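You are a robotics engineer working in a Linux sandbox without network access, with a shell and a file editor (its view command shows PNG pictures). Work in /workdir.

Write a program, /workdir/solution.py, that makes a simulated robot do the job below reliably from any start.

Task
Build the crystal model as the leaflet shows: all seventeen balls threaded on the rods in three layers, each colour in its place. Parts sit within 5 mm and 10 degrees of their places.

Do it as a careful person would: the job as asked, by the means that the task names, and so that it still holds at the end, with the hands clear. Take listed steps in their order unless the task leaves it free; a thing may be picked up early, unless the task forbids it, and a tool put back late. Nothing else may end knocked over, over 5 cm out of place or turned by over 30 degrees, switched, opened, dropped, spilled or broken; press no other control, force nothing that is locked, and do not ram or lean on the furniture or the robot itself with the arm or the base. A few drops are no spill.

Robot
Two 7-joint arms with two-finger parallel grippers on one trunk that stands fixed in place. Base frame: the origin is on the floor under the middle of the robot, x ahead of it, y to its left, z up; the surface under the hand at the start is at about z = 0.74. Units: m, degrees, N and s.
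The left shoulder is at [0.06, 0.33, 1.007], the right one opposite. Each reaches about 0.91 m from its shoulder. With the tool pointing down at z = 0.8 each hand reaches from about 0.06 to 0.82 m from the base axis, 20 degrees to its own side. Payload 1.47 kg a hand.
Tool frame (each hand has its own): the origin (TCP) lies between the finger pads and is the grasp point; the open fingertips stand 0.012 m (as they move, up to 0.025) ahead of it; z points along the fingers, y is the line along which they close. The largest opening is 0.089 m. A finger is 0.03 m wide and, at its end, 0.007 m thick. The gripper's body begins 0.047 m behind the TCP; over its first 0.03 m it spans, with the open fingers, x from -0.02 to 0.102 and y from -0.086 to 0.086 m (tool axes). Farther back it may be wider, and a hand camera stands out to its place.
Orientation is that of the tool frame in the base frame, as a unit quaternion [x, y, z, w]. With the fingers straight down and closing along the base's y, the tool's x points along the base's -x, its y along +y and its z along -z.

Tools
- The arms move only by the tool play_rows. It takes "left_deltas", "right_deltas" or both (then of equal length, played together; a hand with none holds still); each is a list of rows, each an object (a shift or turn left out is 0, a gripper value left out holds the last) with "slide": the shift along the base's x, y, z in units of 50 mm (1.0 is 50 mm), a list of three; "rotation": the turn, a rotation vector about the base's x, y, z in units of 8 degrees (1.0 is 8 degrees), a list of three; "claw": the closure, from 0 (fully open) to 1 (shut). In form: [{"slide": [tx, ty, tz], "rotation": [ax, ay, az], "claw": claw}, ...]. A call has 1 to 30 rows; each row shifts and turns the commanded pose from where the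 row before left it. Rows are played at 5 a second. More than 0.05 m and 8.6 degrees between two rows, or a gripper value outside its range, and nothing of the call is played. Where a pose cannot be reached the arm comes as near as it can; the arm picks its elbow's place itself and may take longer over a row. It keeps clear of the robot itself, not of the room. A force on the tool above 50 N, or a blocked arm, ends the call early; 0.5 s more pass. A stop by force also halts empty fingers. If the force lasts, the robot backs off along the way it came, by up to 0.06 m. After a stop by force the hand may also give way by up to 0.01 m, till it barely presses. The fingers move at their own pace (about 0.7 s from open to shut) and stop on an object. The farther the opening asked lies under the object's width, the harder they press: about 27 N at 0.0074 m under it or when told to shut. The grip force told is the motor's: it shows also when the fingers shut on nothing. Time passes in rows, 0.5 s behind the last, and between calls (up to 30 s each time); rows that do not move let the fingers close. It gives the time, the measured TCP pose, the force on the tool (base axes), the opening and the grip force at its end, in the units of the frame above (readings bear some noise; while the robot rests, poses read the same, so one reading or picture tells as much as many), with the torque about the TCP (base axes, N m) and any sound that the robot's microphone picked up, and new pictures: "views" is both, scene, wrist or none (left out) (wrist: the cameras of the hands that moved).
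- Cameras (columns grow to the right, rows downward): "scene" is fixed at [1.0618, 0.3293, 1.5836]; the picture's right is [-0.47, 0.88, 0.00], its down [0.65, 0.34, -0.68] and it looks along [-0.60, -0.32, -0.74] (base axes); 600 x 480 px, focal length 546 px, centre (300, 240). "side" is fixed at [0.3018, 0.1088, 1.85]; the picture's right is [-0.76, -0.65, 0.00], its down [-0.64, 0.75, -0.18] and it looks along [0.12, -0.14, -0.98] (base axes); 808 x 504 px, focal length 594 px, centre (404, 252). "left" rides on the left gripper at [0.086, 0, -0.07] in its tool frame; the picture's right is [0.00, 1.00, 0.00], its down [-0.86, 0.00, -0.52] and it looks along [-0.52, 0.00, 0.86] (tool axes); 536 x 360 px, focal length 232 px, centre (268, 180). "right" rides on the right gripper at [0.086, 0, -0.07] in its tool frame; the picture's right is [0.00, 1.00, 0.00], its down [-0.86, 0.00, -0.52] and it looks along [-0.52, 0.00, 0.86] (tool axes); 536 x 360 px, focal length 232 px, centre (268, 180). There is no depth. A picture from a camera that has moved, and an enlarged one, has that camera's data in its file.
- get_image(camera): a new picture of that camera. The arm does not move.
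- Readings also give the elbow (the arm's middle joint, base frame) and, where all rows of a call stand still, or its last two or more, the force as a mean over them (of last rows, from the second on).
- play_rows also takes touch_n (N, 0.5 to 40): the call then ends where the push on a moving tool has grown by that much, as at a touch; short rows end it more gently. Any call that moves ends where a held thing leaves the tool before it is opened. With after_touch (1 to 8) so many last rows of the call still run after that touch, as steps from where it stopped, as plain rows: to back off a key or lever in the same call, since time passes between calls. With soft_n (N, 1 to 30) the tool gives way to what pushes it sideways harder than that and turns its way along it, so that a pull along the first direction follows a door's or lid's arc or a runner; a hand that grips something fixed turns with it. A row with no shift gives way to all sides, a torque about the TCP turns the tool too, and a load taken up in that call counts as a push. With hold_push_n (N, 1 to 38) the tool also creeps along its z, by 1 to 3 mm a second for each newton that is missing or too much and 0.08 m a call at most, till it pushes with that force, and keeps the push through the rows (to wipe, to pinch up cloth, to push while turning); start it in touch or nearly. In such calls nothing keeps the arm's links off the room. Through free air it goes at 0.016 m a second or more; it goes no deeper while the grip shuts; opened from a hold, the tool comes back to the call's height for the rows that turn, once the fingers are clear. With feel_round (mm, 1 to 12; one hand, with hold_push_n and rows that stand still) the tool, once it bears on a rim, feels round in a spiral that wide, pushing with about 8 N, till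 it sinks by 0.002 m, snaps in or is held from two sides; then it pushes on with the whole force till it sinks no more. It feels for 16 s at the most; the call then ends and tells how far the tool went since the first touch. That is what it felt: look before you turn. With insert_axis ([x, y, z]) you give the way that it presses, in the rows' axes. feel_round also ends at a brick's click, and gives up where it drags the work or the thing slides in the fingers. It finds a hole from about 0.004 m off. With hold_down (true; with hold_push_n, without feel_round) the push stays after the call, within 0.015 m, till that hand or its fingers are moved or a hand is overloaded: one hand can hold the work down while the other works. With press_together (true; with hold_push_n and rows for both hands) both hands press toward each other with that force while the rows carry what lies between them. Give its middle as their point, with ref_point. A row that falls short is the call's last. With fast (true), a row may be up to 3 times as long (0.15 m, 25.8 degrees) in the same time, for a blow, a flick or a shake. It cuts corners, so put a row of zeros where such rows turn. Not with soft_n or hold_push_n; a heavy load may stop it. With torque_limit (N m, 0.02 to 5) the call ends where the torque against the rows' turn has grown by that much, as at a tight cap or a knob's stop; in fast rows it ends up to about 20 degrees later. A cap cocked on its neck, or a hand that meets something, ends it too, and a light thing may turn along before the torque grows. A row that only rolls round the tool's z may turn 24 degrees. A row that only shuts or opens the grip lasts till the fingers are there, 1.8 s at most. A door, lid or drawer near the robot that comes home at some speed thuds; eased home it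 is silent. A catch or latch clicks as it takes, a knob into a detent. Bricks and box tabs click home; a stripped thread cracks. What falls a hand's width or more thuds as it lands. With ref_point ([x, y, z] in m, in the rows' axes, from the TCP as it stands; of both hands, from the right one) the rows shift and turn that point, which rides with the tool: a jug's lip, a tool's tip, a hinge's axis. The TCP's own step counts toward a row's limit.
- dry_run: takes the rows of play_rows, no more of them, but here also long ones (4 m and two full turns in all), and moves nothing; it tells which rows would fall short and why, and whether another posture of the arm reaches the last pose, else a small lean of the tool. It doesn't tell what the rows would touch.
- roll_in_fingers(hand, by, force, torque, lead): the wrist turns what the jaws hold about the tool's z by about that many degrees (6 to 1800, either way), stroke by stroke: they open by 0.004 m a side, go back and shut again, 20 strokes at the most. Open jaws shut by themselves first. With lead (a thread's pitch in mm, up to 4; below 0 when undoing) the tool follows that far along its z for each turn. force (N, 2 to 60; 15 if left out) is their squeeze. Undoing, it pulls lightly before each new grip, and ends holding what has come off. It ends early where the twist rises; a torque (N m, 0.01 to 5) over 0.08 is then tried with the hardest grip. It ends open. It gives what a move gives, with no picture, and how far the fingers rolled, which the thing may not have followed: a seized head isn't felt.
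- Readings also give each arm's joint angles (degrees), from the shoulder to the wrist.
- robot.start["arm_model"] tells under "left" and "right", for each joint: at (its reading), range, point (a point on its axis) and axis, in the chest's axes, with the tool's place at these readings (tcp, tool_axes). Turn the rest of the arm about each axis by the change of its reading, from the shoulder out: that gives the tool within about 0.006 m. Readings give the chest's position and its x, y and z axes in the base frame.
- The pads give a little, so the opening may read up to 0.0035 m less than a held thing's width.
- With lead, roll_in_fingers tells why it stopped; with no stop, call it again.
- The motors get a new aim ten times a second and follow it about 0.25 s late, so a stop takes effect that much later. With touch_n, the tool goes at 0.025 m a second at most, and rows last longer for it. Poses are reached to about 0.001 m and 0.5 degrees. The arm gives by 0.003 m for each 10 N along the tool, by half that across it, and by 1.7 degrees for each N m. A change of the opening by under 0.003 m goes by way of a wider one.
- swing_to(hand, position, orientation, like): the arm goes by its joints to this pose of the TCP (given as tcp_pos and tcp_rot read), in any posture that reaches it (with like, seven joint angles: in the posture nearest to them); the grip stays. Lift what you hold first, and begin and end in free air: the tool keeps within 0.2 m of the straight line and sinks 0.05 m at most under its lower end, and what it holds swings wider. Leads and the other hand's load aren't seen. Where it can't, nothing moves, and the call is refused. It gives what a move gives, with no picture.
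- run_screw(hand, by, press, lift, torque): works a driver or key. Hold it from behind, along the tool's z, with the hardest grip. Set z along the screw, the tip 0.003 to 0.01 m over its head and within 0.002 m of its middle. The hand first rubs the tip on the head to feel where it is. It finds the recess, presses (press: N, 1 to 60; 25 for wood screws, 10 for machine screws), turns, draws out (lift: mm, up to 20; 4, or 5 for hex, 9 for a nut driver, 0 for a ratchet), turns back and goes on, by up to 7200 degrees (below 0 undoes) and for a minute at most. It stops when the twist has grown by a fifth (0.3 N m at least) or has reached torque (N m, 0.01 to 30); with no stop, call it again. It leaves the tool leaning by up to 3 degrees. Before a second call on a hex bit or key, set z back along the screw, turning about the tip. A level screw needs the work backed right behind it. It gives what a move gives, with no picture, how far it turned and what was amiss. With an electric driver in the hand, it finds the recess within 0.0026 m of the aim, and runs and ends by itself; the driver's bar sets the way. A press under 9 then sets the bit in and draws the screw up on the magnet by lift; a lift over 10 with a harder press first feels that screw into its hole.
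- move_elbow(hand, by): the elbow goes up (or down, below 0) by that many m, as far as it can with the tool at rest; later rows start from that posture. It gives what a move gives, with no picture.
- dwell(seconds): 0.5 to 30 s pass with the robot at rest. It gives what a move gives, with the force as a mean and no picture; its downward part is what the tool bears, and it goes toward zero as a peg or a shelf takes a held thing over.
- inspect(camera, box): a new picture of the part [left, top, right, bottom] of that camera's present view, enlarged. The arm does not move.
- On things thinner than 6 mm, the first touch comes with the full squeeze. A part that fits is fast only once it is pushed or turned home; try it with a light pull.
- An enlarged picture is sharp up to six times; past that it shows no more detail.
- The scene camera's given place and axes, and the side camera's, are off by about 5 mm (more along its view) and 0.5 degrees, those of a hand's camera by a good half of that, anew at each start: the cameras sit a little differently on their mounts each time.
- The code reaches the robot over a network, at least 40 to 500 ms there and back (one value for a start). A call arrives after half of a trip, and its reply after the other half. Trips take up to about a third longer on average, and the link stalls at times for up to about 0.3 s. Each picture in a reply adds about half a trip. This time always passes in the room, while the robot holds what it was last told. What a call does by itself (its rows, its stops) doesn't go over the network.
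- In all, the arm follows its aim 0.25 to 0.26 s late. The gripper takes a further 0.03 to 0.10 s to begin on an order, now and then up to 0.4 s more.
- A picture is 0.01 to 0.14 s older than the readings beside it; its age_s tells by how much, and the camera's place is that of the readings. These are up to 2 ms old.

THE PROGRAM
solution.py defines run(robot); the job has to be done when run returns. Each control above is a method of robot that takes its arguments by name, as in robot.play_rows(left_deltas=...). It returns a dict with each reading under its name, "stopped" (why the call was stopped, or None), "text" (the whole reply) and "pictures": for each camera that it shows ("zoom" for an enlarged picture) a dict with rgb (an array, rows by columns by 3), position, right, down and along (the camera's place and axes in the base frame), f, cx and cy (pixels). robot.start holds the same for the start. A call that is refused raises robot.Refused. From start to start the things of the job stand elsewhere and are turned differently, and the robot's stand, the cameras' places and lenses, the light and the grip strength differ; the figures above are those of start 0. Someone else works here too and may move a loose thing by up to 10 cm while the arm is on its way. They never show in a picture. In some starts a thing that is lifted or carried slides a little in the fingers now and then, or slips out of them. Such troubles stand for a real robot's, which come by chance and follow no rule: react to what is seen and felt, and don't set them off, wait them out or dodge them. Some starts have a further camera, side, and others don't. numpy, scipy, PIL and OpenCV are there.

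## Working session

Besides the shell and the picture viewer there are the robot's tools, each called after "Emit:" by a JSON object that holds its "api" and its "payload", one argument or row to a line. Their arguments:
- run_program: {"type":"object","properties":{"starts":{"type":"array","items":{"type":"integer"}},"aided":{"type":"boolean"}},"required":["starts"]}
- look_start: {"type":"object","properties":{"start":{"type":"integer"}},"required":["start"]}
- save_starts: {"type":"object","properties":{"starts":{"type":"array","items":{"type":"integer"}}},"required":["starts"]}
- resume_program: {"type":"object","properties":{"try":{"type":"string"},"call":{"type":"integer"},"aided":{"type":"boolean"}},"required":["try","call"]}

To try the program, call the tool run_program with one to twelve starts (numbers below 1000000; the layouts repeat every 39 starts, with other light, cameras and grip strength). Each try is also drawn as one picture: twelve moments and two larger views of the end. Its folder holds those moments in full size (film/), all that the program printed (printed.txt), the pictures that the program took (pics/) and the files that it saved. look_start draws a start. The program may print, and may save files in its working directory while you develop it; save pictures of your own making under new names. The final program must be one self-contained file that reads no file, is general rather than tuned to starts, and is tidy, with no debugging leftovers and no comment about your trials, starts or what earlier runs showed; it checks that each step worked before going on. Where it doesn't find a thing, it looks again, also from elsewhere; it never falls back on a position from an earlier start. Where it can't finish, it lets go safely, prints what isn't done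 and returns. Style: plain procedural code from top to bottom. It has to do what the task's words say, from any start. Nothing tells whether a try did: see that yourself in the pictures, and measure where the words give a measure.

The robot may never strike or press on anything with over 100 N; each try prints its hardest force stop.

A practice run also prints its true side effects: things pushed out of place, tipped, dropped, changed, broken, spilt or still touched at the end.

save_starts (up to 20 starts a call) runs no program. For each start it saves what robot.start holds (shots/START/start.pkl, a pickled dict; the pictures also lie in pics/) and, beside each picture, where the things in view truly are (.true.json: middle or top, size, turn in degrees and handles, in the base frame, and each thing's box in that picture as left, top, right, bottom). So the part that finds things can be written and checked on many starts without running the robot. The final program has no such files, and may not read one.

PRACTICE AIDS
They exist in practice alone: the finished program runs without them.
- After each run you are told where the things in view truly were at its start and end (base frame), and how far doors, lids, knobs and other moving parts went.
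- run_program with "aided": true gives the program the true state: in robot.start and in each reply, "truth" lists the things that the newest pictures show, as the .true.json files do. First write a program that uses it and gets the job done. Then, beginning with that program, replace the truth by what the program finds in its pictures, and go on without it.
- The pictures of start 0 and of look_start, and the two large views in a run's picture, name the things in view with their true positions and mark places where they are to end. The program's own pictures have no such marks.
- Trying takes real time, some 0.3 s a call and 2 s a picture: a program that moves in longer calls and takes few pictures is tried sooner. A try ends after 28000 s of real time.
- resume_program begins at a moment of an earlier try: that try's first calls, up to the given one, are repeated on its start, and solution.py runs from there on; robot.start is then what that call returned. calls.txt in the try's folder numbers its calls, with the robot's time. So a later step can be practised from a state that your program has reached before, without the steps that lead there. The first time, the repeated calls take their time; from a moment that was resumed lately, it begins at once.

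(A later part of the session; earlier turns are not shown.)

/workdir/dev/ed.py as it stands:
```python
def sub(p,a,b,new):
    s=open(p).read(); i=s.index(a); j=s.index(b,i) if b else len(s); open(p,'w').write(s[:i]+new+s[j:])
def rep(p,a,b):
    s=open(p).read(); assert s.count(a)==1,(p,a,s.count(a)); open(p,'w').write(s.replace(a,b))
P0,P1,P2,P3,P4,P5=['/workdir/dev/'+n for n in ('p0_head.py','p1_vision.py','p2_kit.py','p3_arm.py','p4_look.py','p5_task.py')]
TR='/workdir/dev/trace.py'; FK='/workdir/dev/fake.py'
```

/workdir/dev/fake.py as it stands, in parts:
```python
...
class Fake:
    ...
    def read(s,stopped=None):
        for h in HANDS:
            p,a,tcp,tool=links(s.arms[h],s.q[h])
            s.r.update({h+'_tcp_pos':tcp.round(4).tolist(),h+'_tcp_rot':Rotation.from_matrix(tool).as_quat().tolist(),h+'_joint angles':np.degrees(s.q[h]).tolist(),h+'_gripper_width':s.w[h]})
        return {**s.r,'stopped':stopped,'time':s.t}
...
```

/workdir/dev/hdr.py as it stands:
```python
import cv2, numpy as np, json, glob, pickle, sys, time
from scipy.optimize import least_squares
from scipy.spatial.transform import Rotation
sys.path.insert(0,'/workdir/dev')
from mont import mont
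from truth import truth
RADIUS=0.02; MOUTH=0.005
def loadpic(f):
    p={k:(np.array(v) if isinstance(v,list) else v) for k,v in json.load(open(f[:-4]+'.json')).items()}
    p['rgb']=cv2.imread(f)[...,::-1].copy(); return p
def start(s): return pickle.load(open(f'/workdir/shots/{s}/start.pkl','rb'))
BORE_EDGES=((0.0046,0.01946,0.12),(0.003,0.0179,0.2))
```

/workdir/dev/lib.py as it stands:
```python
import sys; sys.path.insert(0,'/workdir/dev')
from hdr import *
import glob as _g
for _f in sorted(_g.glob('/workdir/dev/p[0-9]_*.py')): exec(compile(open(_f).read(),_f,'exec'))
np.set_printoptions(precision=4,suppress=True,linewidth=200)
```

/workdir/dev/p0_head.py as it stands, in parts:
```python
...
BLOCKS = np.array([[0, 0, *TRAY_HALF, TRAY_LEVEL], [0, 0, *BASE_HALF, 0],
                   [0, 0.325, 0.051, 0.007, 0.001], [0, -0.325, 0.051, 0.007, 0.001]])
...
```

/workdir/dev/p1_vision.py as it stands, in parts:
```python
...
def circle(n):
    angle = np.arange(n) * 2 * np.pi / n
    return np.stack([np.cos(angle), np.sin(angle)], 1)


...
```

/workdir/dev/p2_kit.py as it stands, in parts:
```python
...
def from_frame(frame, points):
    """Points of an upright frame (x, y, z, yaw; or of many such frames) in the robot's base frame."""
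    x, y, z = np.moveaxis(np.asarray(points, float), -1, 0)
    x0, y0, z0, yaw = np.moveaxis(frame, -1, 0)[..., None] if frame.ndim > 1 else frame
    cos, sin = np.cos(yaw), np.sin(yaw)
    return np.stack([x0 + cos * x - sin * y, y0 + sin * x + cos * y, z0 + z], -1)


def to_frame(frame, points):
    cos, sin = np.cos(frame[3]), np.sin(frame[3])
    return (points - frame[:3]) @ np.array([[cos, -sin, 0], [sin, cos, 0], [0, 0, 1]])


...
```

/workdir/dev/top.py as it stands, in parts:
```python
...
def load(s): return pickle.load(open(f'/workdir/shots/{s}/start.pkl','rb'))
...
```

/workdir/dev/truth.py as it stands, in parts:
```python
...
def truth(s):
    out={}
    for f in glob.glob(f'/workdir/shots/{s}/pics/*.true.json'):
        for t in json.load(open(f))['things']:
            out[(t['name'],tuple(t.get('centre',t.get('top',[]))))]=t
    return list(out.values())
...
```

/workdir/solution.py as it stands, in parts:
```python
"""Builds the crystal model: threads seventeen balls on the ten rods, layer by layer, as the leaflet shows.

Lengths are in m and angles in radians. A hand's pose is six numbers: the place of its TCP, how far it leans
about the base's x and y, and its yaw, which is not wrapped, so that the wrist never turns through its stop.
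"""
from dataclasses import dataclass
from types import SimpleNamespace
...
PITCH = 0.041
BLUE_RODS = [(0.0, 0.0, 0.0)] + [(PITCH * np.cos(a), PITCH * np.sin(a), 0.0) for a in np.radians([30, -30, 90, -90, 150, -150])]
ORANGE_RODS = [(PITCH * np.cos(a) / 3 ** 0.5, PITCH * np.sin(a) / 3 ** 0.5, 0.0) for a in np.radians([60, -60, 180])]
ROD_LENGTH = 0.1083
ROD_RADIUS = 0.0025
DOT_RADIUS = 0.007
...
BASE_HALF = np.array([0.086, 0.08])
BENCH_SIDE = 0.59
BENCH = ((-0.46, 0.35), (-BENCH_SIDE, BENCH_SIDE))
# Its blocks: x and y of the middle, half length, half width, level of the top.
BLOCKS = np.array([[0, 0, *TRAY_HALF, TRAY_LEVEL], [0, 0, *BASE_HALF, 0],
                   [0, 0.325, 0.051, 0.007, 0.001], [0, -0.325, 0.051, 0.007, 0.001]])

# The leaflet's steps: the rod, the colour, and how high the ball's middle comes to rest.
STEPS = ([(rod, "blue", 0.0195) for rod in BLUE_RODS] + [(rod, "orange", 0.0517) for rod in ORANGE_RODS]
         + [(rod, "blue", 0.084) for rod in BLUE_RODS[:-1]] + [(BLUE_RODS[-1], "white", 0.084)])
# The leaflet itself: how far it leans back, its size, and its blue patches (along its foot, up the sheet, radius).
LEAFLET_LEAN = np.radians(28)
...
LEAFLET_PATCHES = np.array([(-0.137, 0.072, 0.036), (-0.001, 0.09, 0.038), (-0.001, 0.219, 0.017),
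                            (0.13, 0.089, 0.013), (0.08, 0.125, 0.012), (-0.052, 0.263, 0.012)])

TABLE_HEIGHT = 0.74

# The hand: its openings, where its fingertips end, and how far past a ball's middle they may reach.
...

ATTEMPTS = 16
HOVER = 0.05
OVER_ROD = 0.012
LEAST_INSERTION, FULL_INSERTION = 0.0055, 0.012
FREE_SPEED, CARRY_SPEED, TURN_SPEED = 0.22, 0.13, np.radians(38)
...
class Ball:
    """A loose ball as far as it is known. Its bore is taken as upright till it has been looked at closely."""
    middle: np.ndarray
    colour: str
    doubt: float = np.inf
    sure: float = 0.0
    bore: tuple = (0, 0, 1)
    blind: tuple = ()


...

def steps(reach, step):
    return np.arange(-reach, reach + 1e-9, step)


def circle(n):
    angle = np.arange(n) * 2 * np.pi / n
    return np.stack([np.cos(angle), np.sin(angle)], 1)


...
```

View /workdir/tmp/leaf.png

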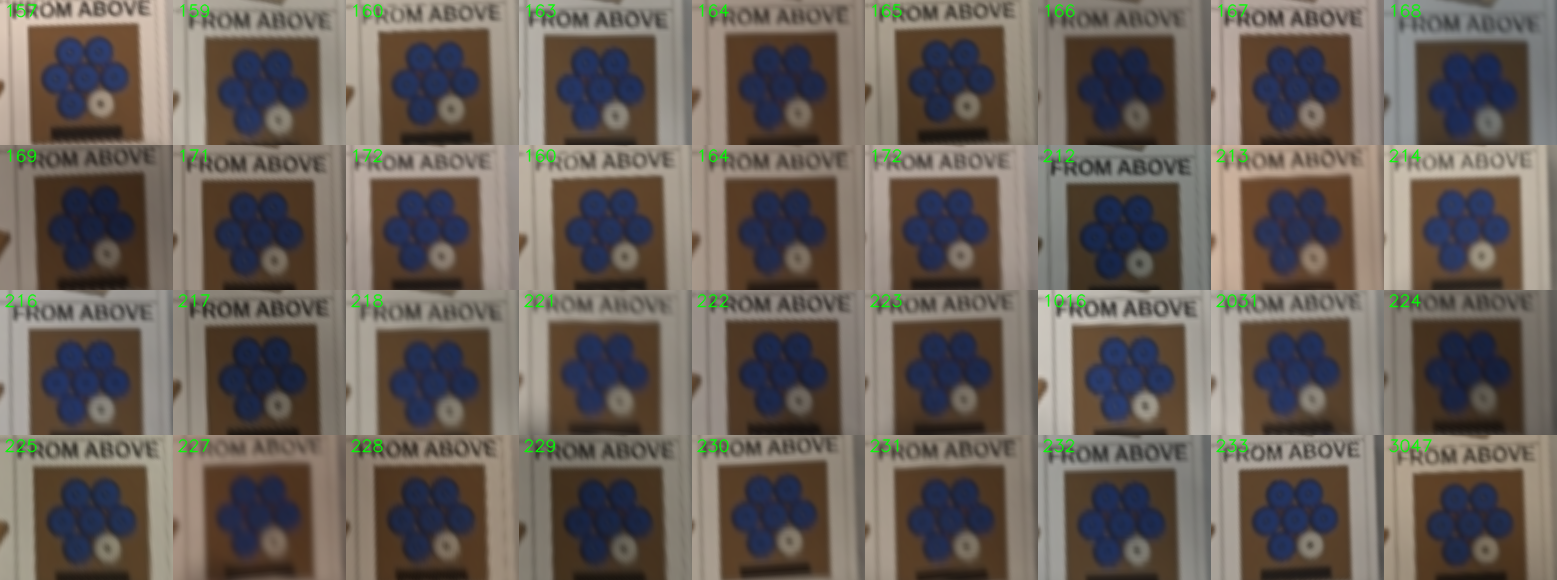

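```bash
cd /workdir && grep -E "  kit" runs/014_start231/log.txt | tail -1 | cut -c1-260; grep -E "STOP|threaded" runs/014_start231/log.txt | cut -c1-200; python3 - <<'E'
import json,glob
f=sorted(glob.glob('/workdir/shots/3/pics/*scene*.true.json'))[0]
d=json.load(open(f)); print(type(d), str(d)[:900])
E
cat runs/014_start231/printed.txt | tail -3; sed -n 1,12p runs/014_start231/calls.txt | cut -c1-200
```

```text
  60.6 p12   kit 6 [0.5799, 0.0703, 0.7628, 0.0007] {'left': [0.1, -2.0, -0.6, -2.5, -0.3, 0.2, -0.4, -0.2, 0.0], 'right': [-3.3, -1.4, 6.1, -1.0, 1.6, 1.7, 0.4, 0.2, -0.0]} 0.28
 101.4 p21 threaded True [0.2, -0.1, -0.0] [-0.3, -0.3, 0.0]
 126.0 p26 threaded True [0.3, -0.0, -0.0] [-0.2, -0.4, 0.0]
 150.3 p31 threaded True [0.4, -0.1, -0.0] [-0.0, -0.3, 0.0]
 176.8 p36 threaded True [0.5, -0.1, -0.0] [0.0, -0.3, 0.0]
 202.9 p41 threaded True [0.6, -0.0, -0.0] [-0.1, -0.3, 0.0]
 231.0 p46 threaded True [0.7, 0.0, 0.0] [-0.0, -0.5, 0.0]
 257.4 p51 threaded True [0.6, 0.1, 0.0] [-0.0, -0.4, 0.0]
 284.2 p56 threaded True [0.6, 0.0, 0.0] [0.0, -0.3, 0.0]
 310.9 p61 threaded True [0.7, -0.2, 0.0] [0.1, -0.1, 0.0]
 342.6 p66 threaded True [0.0, 0.2, 0.0] [0.3, 0.1, -0.0]
 369.9 p71 threaded True [-0.0, 0.3, 0.0] [0.3, -0.1, -0.0]
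 402.7 p76 threaded True [0.7, -0.0, 0.0] [0.1, -0.2, 0.0]
 429.8 p83     STOP left stopped in row 7 (left hand): TOUCH at [0.622, 0.0563, 0.9009, -7.0, 12.0, 233.0] aim [0.6222, 0.0565, 0.8926, -7.0, 12.0, 233.0] F [-0.1, -1.0, -0.1] w 0.039
 439.6 p84 threaded True [0.7, -0.0, 0.0] [0.1, -0.3, 0.0]
 469.9 p89 threaded True [0.6, 0.1, 0.1] [-0.0, -0.4, 0.0]
 498.7 p94 threaded True [0.6, 0.1, 0.0] [0.0, -0.3, 0.0]
 529.8 p99 threaded True [-0.1, 0.4, 0.0] [0.2, -0.2, -0.0]
 556.9 p104 threaded True [-0.1, 0.4, 0.0] [0.2, -0.2, -0.0]
<class 'dict'> {'time_s': 0.0, 'things': [{'name': 'blue ball', 'centre': [0.517, -0.383, 0.767], 'size': [0.04, 0.04, 0.039], 'yaw': 148.0, 'tilt': 0, 'foot_top_z': [0.748, 0.787], 'box': [70, 285, 95, 308]}, {'name': 'blue ball', 'centre': [0.431, -0.111, 0.759], 'size': [0.04, 0.04, 0.039], 'yaw': -160.0, 'tilt': 0, 'foot_top_z': [0.74, 0.779], 'box': [226, 242, 247, 263]}, {'name': 'blue ball', 'centre': [0.641, -0.27, 0.768], 'size': [0.04, 0.04, 0.039], 'yaw': 25.0, 'tilt': 2, 'foot_top_z': [0.747, 0.788], 'box': [129, 337, 155, 362]}, {'name': 'blue ball', 'centre': [0.734, -0.088, 0.76], 'size': [0.04, 0.04, 0.039], 'yaw': -22.0, 'tilt': 61, 'foot_top_z': [0.73, 0.79], 'box': [246, 378, 273, 405]}, {'name': 'blue ball', 'centre': [0.463, 0.124, 0.767], 'size': [0.04, 0.04, 0.039], 'yaw': -113.0, 'tilt': 0, 'foot_top_z': [0.748, 0.787], 'box': [350, 240, 371, 261]}, {'name': 'blue ball', 'centre
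{'=== step': 17, 'threaded True': 17, 'threaded False': 0, 'put down': 0, 'look False': 0, 'SEARCH': 0, 'left the tool': 0, 'STOP': 1, 'FAILED': 0, 'seated False': 0, 'DROPPED': 0} t 560.9
1 4.9 s play_rows
2 7.4 s play_rows
3 7.8 s inspect
4 11.5 s play_rows
5 11.9 s inspect
6 15.3 s play_rows
7 15.8 s inspect
8 19.2 s play_rows
9 19.6 s inspect
10 22.8 s play_rows
11 23.2 s inspect
12 27.3 s play_rows
```

```bash
cd /workdir && cat dev/fake.py; nproc
```

```text
"""Kinematic stand-in for the robot: tests the planning only."""
exec(open('/workdir/dev/lib.py').read())
import collections
WORLD=np.load('/workdir/tmp/world.npy')
class Fake:
    class Refused(Exception): pass
    def __init__(s,i,seed=0):
        s.start=start(i); s.r={k:v for k,v in s.start.items() if k not in('pictures','arm_model')}
        s.arms={h:describe_arm(s.start,h) for h in HANDS}
        s.q={h:np.radians(s.start[h+'_joint angles']) for h in HANDS}
        s.cmd={h:list(links(s.arms[h],s.q[h])[2:]) for h in HANDS}
        s.w={h:WIDE for h in HANDS}; s.held={h:None for h in HANDS}; s.t=0; s.n=collections.Counter(); s.notes=[]
        w=WORLD[i%39]; rng=np.random.default_rng(seed+i)
        s.world=SimpleNamespace(kit=w[:4].copy(),leaflet=w[4:8].copy(),built=[])
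        s.balls=[]
        for t in truth(i):
            a=np.radians(t.get('tilt',0)); z=rng.uniform(0,6.28)
            s.balls.append(Ball(np.array(t['centre'],float),t['name'].split()[0],bore=np.array([np.sin(a)*np.cos(z),np.sin(a)*np.sin(z),np.cos(a)])))
        s.balls.append(Ball(w[8:11].copy(),'white',bore=UP))
        if i%39 in (12,21): s.balls[-1].middle[:2]={12:(0.42,-0.405),21:(0.68,-0.31)}[i%39]
        for b in s.balls: b.middle[2]=w[2]+resting_level(to_frame(w[:4],b.middle))
        P=np.array([b.middle for b in s.balls])
        for _ in range(40):
            if leaflet_gap(s.world,P,True).min()<0.0195: s.world.leaflet[0]+=0.001
        s.mingap=1; s.wall=1; s.apart=1
    def read(s,stopped=None):
        for h in HANDS:
            p,a,tcp,tool=links(s.arms[h],s.q[h])
            s.r.update({h+'_tcp_pos':tcp.round(4).tolist(),h+'_tcp_rot':Rotation.from_matrix(tool).as_quat().tolist(),h+'_joint angles':np.degrees(s.q[h]).tolist(),h+'_gripper_width':s.w[h]})
        return {**s.r,'stopped':stopped,'time':s.t}
    def track(s,h):
        arm=s.arms[h]
        for _ in range(6):
            p,a,tcp,tool=links(arm,s.q[h]); e=np.append(s.cmd[h][0]-tcp,cv2.Rodrigues(s.cmd[h][1]@tool.T)[0])
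            if np.linalg.norm(e)<1e-4: break
            J=np.vstack([np.cross(a,tcp-p).T,a.T]); s.q[h]=(s.q[h]+J.T@np.linalg.solve(J@J.T+1e-5*np.eye(6),e)).clip(*arm.range.T)
        if np.linalg.norm(e)>0.004: s.notes.append(('short',h,round(np.linalg.norm(e),3)))
        if h=='right' and s.t>4: s.wall=min(s.wall,p[3,1]-0.138-(s.world.kit[1]-0.62))
        o='left' if h=='right' else 'right'; po=links(s.arms[o],s.q[o])
        d=np.linalg.norm(np.vstack([p[3:],tcp])[:,None]-np.vstack([po[0][3:],po[2]]),axis=2).min(); s.apart=min(s.apart,d)
        s.read(); job=SimpleNamespace(arms=s.arms,reading=s.r); pose=pose_of(job,h)
        g=clearance(s.world,pose[None],hand_spheres(s.w[h]),[b for b in s.balls if np.linalg.norm(b.middle-tcp)>0.06 or s.w[h]>0.051],True)[0]
        if g<0: s.notes.append(('hit',h,round(g,4),tcp.round(3).tolist()))
        s.mingap=min(s.mingap,g); s.qmax=np.maximum(getattr(s,'qmax',0),np.abs(s.q[h]))
    def play_rows(s,left_deltas=None,right_deltas=None,touch_n=None,**k):
        h='left' if left_deltas else 'right'; rows=left_deltas or right_deltas; s.n['calls']+=1; s.t+=0.8
        assert len(rows)<=30
        for r in rows:
            d=np.array(r.get('slide',[0,0,0]))*0.05; w=np.radians(np.array(r.get('rotation',[0,0,0]))*8.)
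            assert np.linalg.norm(d)<=0.05 and np.linalg.norm(w)<np.radians(8.6),(d,w)
            s.cmd[h]=[s.cmd[h][0]+d,cv2.Rodrigues(w)[0]@s.cmd[h][1]]; s.t+=0.2
            if 'claw' in r: s.claw(h,(1-r['claw'])*WIDE)
            s.track(h)
        return s.read()
    def claw(s,h,w):
        _,_,tcp,tool=links(s.arms[h],s.q[h])
        if w<0.039 and s.held[h] is None:
            b=min(s.balls,key=lambda b:np.linalg.norm(b.middle-tcp))
            if np.linalg.norm(b.middle-tcp)<0.022:
                s.balls.remove(b); s.held[h]=(b,(b.middle-tcp)@tool,b.bore@tool); s.n['grips']+=1; s.n['deep%d'%round(1000*(FINGERTIP-s.held[h][1][2]))]+=1
        if w>0.041 and s.held[h]:
            b,o,a=s.held[h]; s.held[h]=None; b.middle=tcp+tool@o; b.bore=tool@a
            if b.middle[2]>0.86:
                step=STEPS[len(s.world.built)]; assert step[1]==b.colour and np.linalg.norm((from_frame(s.world.kit,step[0])-b.middle)[:2])<0.001 and abs(b.bore[2])>0.999
                s.world.built.append(step); s.n[h]+=1
            else:
                if abs(b.bore[2])>0.97: b.bore=UP
                b.middle[2]=s.world.kit[2]+resting_level(to_frame(s.world.kit,b.middle)); s.balls.append(b)
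        s.w[h]=0.0395 if s.held[h] else w
    def swing_to(s,hand,position,orientation,like):
        s.n['swings']+=1; s.t+=1.5; s.q[hand]=np.radians(like); s.track(hand); return s.read()
def fake_look(job,hand,ball):
    r=job.robot; r.n['looks']+=1; r.t+=2
    b=min(r.balls,key=lambda b:np.linalg.norm(b.middle-ball.middle)); ball.middle=b.middle.copy(); ball.sure=1
    f=unit(hand_camera(job,hand)['eye']-b.middle)
    if abs(f@b.bore)>0.36: ball.bore,ball.blind=b.bore,()
    elif ball.bore is None or abs(f@ball.bore)>0.45: ball.bore,ball.blind=None,(*ball.blind,f)
    return True
def fake_hand(job,hand,offset):
    r=job.robot; r.t+=2; b,o,a=r.held[hand]
    return SimpleNamespace(offset=o,colour=b.colour,bore=-np.sign(a[2])*a if abs(unit(job.arms[hand].cam['eye']-o)@a)>0.38 else None)
def fake_close(job,hand,place,reach):
    job.robot.t+=2; c=hand_camera(job,hand); c['f']*=4; return c
def fake_dots(cam,frame): return [(rod,project(cam,from_frame(CUR.world.kit,rod))) for rod in BLUE_RODS]
_fm=fit_mounts
def fake_mounts(sightings,frame):
    CUR.sight=sightings; return CUR.world.kit.copy(),{h:np.zeros(9) for h in HANDS},0
def fake_note(job,cam,*a):
    if not job.balls and not job.built: job.balls=[Ball(b.middle.copy(),b.colour,sure=1) for b in job.robot.balls]
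    return []
_ml=match_leaflet
look_at_ball=fake_look; look_in_hand=fake_hand; take_close_up=fake_close; fit_dots=fake_dots; fit_mounts=fake_mounts; note_balls=fake_note
match_base=lambda cam,g,*a:(g,1); take_picture=lambda job,n:hand_camera(job,n) if n in HANDS else None
def match_leaflet(cams,kit):
    if len(cams)==1:
        P=from_frame(CUR.world.leaflet,LEAFLET_PATCHES[:,1:2]*[np.sin(LEAFLET_LEAN),0,np.cos(LEAFLET_LEAN)]+LEAFLET_PATCHES[:,:1]*[0,1,0])
        CUR.leafpix=project(cams[0],P).round().astype(int).tolist()
    return CUR.world.leaflet.copy(),1
is_seated=lambda *a:True
def calib_error(r):
    """spread of the ball-minus-rod error per unit noise"""
    rng=np.random.default_rng(0); out=[]
    for k in range(6):
        S=[(h,c,[(rod,project(c,from_frame(r.world.kit,rod)+sh+rng.normal(0,1e-4,3))) for rod,_ in d]) for h,c,d in r.sight for sh in [rng.normal(0,1.5e-4,3)]]
        kit,m,_=_fm(S,r.world.kit); o=np.array([0,0,0.012])
        out.append(np.r_[kit[:3]-r.world.kit[:3],[np.linalg.norm((lambda c,c0:c['eye']+c['axes']@((o-c0['eye'])@c0['axes'])-o)(remounted(r.arms[h].cam,m[h]),r.arms[h].cam)) for h in HANDS]])
    return (np.sqrt((np.array(out)**2).mean(0))*1000).round(2)
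if __name__=='__main__':
    if sys.argv[1]=='-v': sys.argv.pop(1); exec(open('/workdir/dev/trace.py').read())
    for i in map(int,sys.argv[1:]):
        CUR=r=Fake(i); t=time.time(); run(r)
        print(i,'built',len(r.world.built),'t',round(r.t),'cpu',round(time.time()-t),'grips',r.n['grips'],'looks',r.n['looks'],'sw',r.n['swings'],'d8',r.n['deep8'],'gap %.4f wall %.3f apart %.2f'%(r.mingap,r.wall,r.apart),np.degrees(r.qmax[[2,4]]).round(),'short',sum(n[0]=='short' for n in r.notes),flush=True)
2
```

```bash
cd /workdir && python3 - <<'E'
exec(open('/workdir/dev/lib.py').read())
W=np.load('tmp/world.npy')
print('kit',np.unique(W[:,0].round(2),return_counts=True),np.unique(W[:,1].round(2),return_counts=True),W[:,3].min(),W[:,3].max())
rel=np.array([[*to_frame(w[:4],w[4:7])[:2],w[7]] for w in W]); print('leaflet rel',rel.min(0),rel.max(0))
im=np.full((800,1300,3),255,np.uint8)
def px(p): return int(650-p[1]*1000),int(380-p[0]*1000)
for b in BLOCKS: cv2.rectangle(im,px(b[:2]+b[2:4]),px(b[:2]-b[2:4]),(0,0,0))
near=[];dist=[]
for i,w in enumerate(W):
    T=truth(i); P=np.array([t['centre'] for t in T]+[w[8:11]]); L=to_frame(w[:4],P)
    for k,p in enumerate(L): cv2.circle(im,px(p),4,(255,0,0) if k<len(T) and T[k]['name'][0]=='b' else (0,128,255) if k<len(T) else (128,128,128),-1)
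    a,b=to_frame(w[:4],from_frame(w[4:8],[[0,-.2125,0],[0,.2125,0]])); cv2.line(im,px(a),px(b),(0,160,0))
    D=np.linalg.norm(P[:,None,:2]-P[:,:2],axis=2)+np.eye(len(P)); near.append(D.min())
    dist.append(np.minimum(np.linalg.norm(P[:,:2]-[0.06,0.33],axis=1),np.linalg.norm(P[:,:2]-[0.06,-0.33],axis=1)).max())
print(np.sort(near).round(3)); print(np.sort(dist).round(3))
cv2.imwrite('tmp/scatter.png',im)
E
```

```text
kit (array([0.58, 0.63, 0.68]), array([28, 10,  1])) (array([-0.18, -0.08, -0.03,  0.02,  0.07,  0.12]), array([ 1,  8, 10, 11,  7,  2])) 0.0 0.0
leaflet rel [ 0.157 -0.058 -0.108] [0.194 0.068 0.084]
[0.001 0.04  0.043 0.048 0.054 0.056 0.057 0.062 0.065 0.065 0.068 0.068 0.068 0.069 0.069 0.069 0.069 0.07  0.07  0.07  0.071 0.071 0.072 0.072 0.073 0.073 0.073 0.074 0.075 0.075 0.075 0.076 0.076
 0.078 0.083 0.083 0.089 0.09  0.09 ]
[0.686 0.69  0.701 0.712 0.712 0.713 0.716 0.717 0.718 0.722 0.723 0.726 0.729 0.734 0.734 0.735 0.735 0.738 0.738 0.744 0.745 0.746 0.748 0.749 0.749 0.751 0.756 0.758 0.761 0.762 0.773 0.783 0.784
 0.784 0.792 0.794 0.801 0.845 0.98 ]
```

View /workdir/tmp/scatter.png

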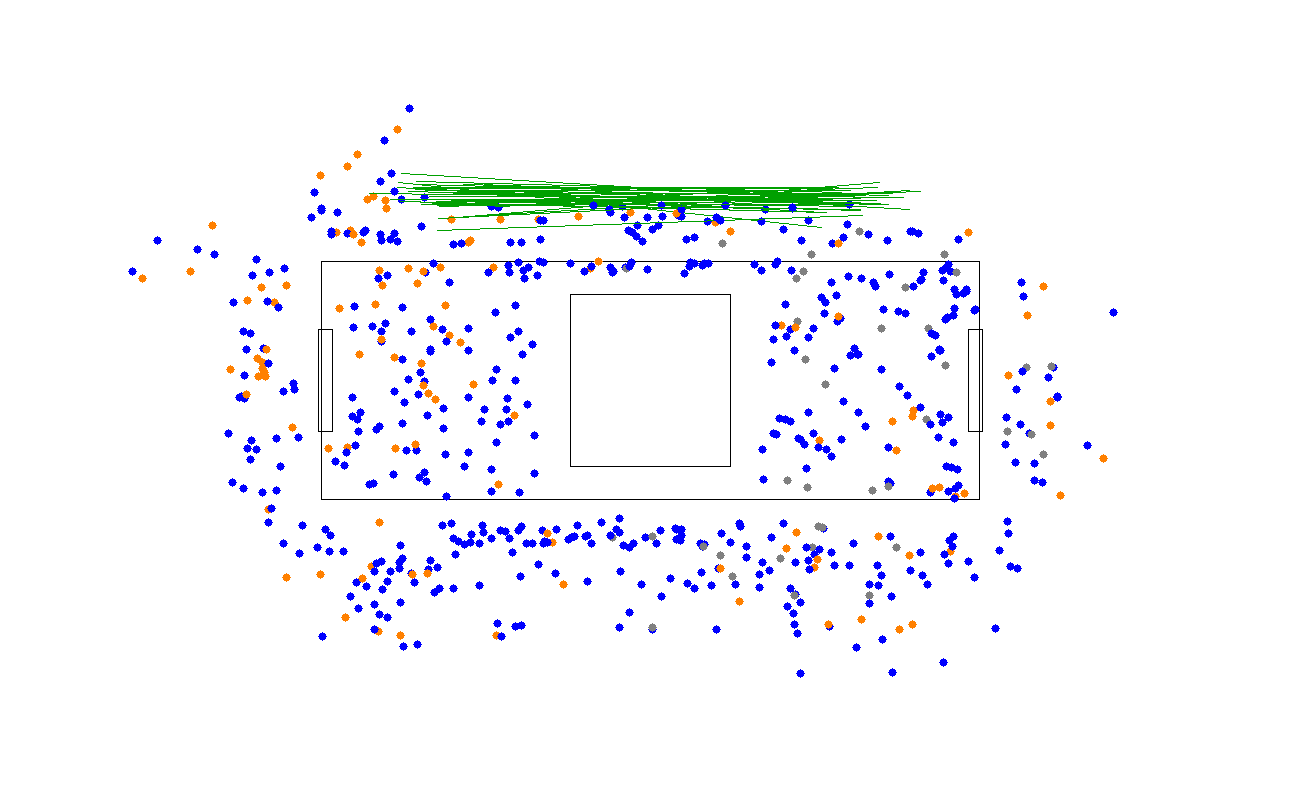

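```bash
cd /workdir && mkdir -p bak && cp dev/p[0-9]_*.py bak/ && cp solution.py bak/solution_014.py && awk 'length>120{print FILENAME":"FNR": "length}' dev/p[0-9]_*.py | wc -l && cat > tmp/e7.py <<'E'
exec(open('/workdir/dev/ed.py').read())
# ---------------- head
rep(P0,'''"""Builds the crystal model: threads seventeen balls on the ten rods, layer by layer, as the leaflet shows.

''','''"""Builds the crystal model: threads seventeen balls on the ten rods, layer by layer, as the leaflet shows.

The hands' cameras first find the rods and the leaflet. Then, for each step, a hand looks at a ball closely, takes
it, measures how its bore lies in the fingers, feels it onto the rod, lets it slide down and checks that it sits.

''')
rep(P0,'''BLUE_RODS = [(0.0, 0.0, 0.0)] + [(PITCH * np.cos(a), PITCH * np.sin(a), 0.0) for a in np.radians([30, -30, 90, -90, 150, -150])]
ORANGE_RODS = [(PITCH * np.cos(a) / 3 ** 0.5, PITCH * np.sin(a) / 3 ** 0.5, 0.0) for a in np.radians([60, -60, 180])]
''','''BLUE_RODS = [(0.0, 0.0, 0.0)] + [(PITCH * np.cos(a), PITCH * np.sin(a), 0.0)
                                 for a in np.radians([30, -30, 90, -90, 150, -150])]
ORANGE_RODS = [(PITCH * np.cos(a) / 3 ** 0.5, PITCH * np.sin(a) / 3 ** 0.5, 0.0) for a in np.radians([60, -60, 180])]
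''')
rep(P0,'''BENCH_SIDE = 0.59
BENCH = ((-0.46, 0.35), (-BENCH_SIDE, BENCH_SIDE))
# Its blocks: x and y of the middle, half length, half width, level of the top.
''','''# Its tray, base and handles as blocks: x and y of the middle, half length, half width, level of the top.
''')
rep(P0,'''-0.325, 0.051, 0.007, 0.001]])
''','''-0.325, 0.051, 0.007, 0.001]])
# The bench around it.
BENCH_SIDE = 0.59
BENCH = ((-0.46, 0.35), (-BENCH_SIDE, BENCH_SIDE))
TABLE_HEIGHT = 0.74
''')
rep(P0,'''0.012)])

TABLE_HEIGHT = 0.74
''','''0.012)])
''')
rep(P0,'''ATTEMPTS = 16
HOVER = 0.05
OVER_ROD = 0.012
LEAST_INSERTION''','''# How often a step is tried, and how often its ball may miss the seat.
ATTEMPTS, MISSES = 16, 3

# The motions: heights over a ball and over a rod's tip, how far a rod is to be in the bore, and speeds.
HOVER, OVER_ROD = 0.05, 0.012
LEAST_INSERTION''')
rep(P0,'''    """A loose ball as far as it is known. Its bore is taken as upright till it has been looked at closely."""
''','''    """A loose ball as far as it is known.

    Doubt is how far off its middle may be, sure how plainly it showed. Its bore is taken as upright till it has been
    looked at closely, and is None if no mouth showed then; blind holds the directions from which none did.
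    """
''')
rep(P0,'''def steps(reach, step):
''','''def steps(reach, step):
    """Values a step apart, from minus to plus the reach."""
''')
rep(P0,'''def circle(n):
    angle = np.arange(n) * 2 * np.pi / n
''','''def circle(count):
    angle = np.arange(count) * 2 * np.pi / count
''') if 'def circle' in open(P0).read() else None
E
grep -n "def steps\|def circle" dev/p*.py; awk 'length>120{print FILENAME":"FNR": "$0}' dev/p[0-9]_*.py
```

```text
30
dev/p1_vision.py:19:def steps(reach, step):
dev/p1_vision.py:23:def circle(n):
dev/p0_head.py:27: BLUE_RODS = [(0.0, 0.0, 0.0)] + [(PITCH * np.cos(a), PITCH * np.sin(a), 0.0) for a in np.radians([30, -30, 90, -90, 150, -150])]
dev/p1_vision.py:30:     return {"rgb": cv2.GaussianBlur(picture["rgb"].astype(np.float32), (0, 0), 0.8), "eye": np.array(picture["position"]),
dev/p1_vision.py:122:     colours = sample(cam["rgb"], project(cam, middle + (circle(16) @ sides)[:, None] * np.array([[0.3], [0.55], [0.8]])))
dev/p1_vision.py:132:     """A picture's sharp edges as vectors of doubled angle, so that an edge counts whichever of its sides is the brighter.
dev/p1_vision.py:186:     """The round things of a ball's size and colour at the allowed ones of a grid of places: middle, colour, sureness."""
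dev/p2_kit.py:27:         scores.append(sum((sample(image, project(cam, placed)) * in_picture(cam, placed)) @ weights for cam, image in layers))
dev/p2_kit.py:57:     for shifts, turns in ((steps(reach, 0.003), steps(min(yaws, np.pi / 6), 0.07)), (steps(0.003, 0.001), steps(0.06, 0.02))):
dev/p2_kit.py:87:         found = [[(values[2] + TABLE_LEVEL - TABLE_HEIGHT) / 0.005], values[4:] / np.tile(np.repeat([0.003, 0.005, 0.0005], 3), 2)]
dev/p3_arm.py:11:         side=HANDS[hand], at=np.radians(model["at"]), range=np.radians(model["range"]), axes=unit(model["axis"] @ chest),
dev/p3_arm.py:109:     """The angles with which an arm ends after following the poses; None if it can't do so smoothly and within bounds."""
dev/p3_arm.py:146:     finger = pad + [(0, 0.007, z, 0.008) for z in (0.009, 0, -0.01)] + [(0, 0.012, -0.026, 0.017), (0, 0.033, -0.048, 0.02)]
dev/p3_arm.py:154:     """How far points are from the leaflet. Unless it is taken as hollow, all that lies behind the sheet counts as solid."""
dev/p3_arm.py:157:     before = np.maximum(np.abs(before + 0.002) - 0.002 if hollow else before, z - LEAFLET_SIZE[1] * np.cos(LEAFLET_LEAN))
dev/p3_arm.py:183:         if px + length > low[0] and py + width > low[1] and top > low[2] and px - length < high[0] and py - width < high[1]:
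dev/p3_arm.py:184:             squared = sum(np.maximum(d, 0) ** 2 for d in (np.abs(x - float(px)) - length, np.abs(y - float(py)) - width, z - top))
dev/p3_arm.py:226:     With a righting above 1, the tool stands more upright on the way than at its ends. None if it passes the bench's side.
dev/p3_arm.py:228:     count = int(max(np.linalg.norm(goal[:2] - start[:2]) / 0.015, righting * np.linalg.norm(goal[3:] - start[3:]) / 0.1)) + 2
dev/p3_arm.py:317:         job.reading = job.robot.swing_to(hand=hand, position=move.path[0, :3].tolist(), like=np.degrees(posture).tolist(),
dev/p4_look.py:39:     good = (rotation(poses).apply(sight)[:, 2] < -steepness) & (clearance(job, poses, hand_spheres(WIDE), job.balls) > 0.025)
dev/p4_look.py:76:     """Along the line of sight to each point: whether a threaded ball hides the point, and the colour of the first one."""
dev/p4_look.py:88:     """Whether a picture shows a step's ball in its seat: its outline, and its colour where another would show without it."""
dev/p4_look.py:103:     """Checks that a step's ball has come to rest in its seat: from where the hand is, and if need be from other sides."""
dev/p4_look.py:116:     rows, columns = (np.arange(max(at - reach, low), min(at + reach, high), 0.003) for at, (low, high) in zip(middle, BENCH))
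dev/p4_look.py:173:     """Finds the rods exactly, and each hand's errors, from looks at the dots from all round; shrink varies the views."""
dev/p4_look.py:183:             frame, score = match_base(remounted(cam, arm.mount), job.kit, *((0.018, 0.07) if sightings else (0.039, np.pi)))
dev/p5_task.py:37:                 _, insertions, costs = thread_options(job, hand, rod, offset, np.array([np.sin(pitch), 0, -np.cos(pitch)]))
dev/p5_task.py:54:     costs = strain(job, hand, shifted(poses, way)) + 0.7 * np.abs(pitches) + 2 * (pitches > 0.8) + 50 * (max(GRIP_DEPTHS) - depths)
dev/p5_task.py:92:     local = np.vstack([grid([-0.0375, 0.0375], [-0.24, -0.17, 0.17, 0.24], [0]), grid([-0.17, -0.22], steps(0.35, 0.05), [0])])
dev/p5_task.py:95:     room = np.min([np.linalg.norm(places - ball.middle, axis=1) for ball in job.balls] + [np.full(len(places), 0.12)], axis=0)
dev/p5_task.py:96:     shoulder = min((arm.points[0, :2] for arm in job.arms.values()), key=lambda point: np.linalg.norm(point - job.kit[:2]))
```

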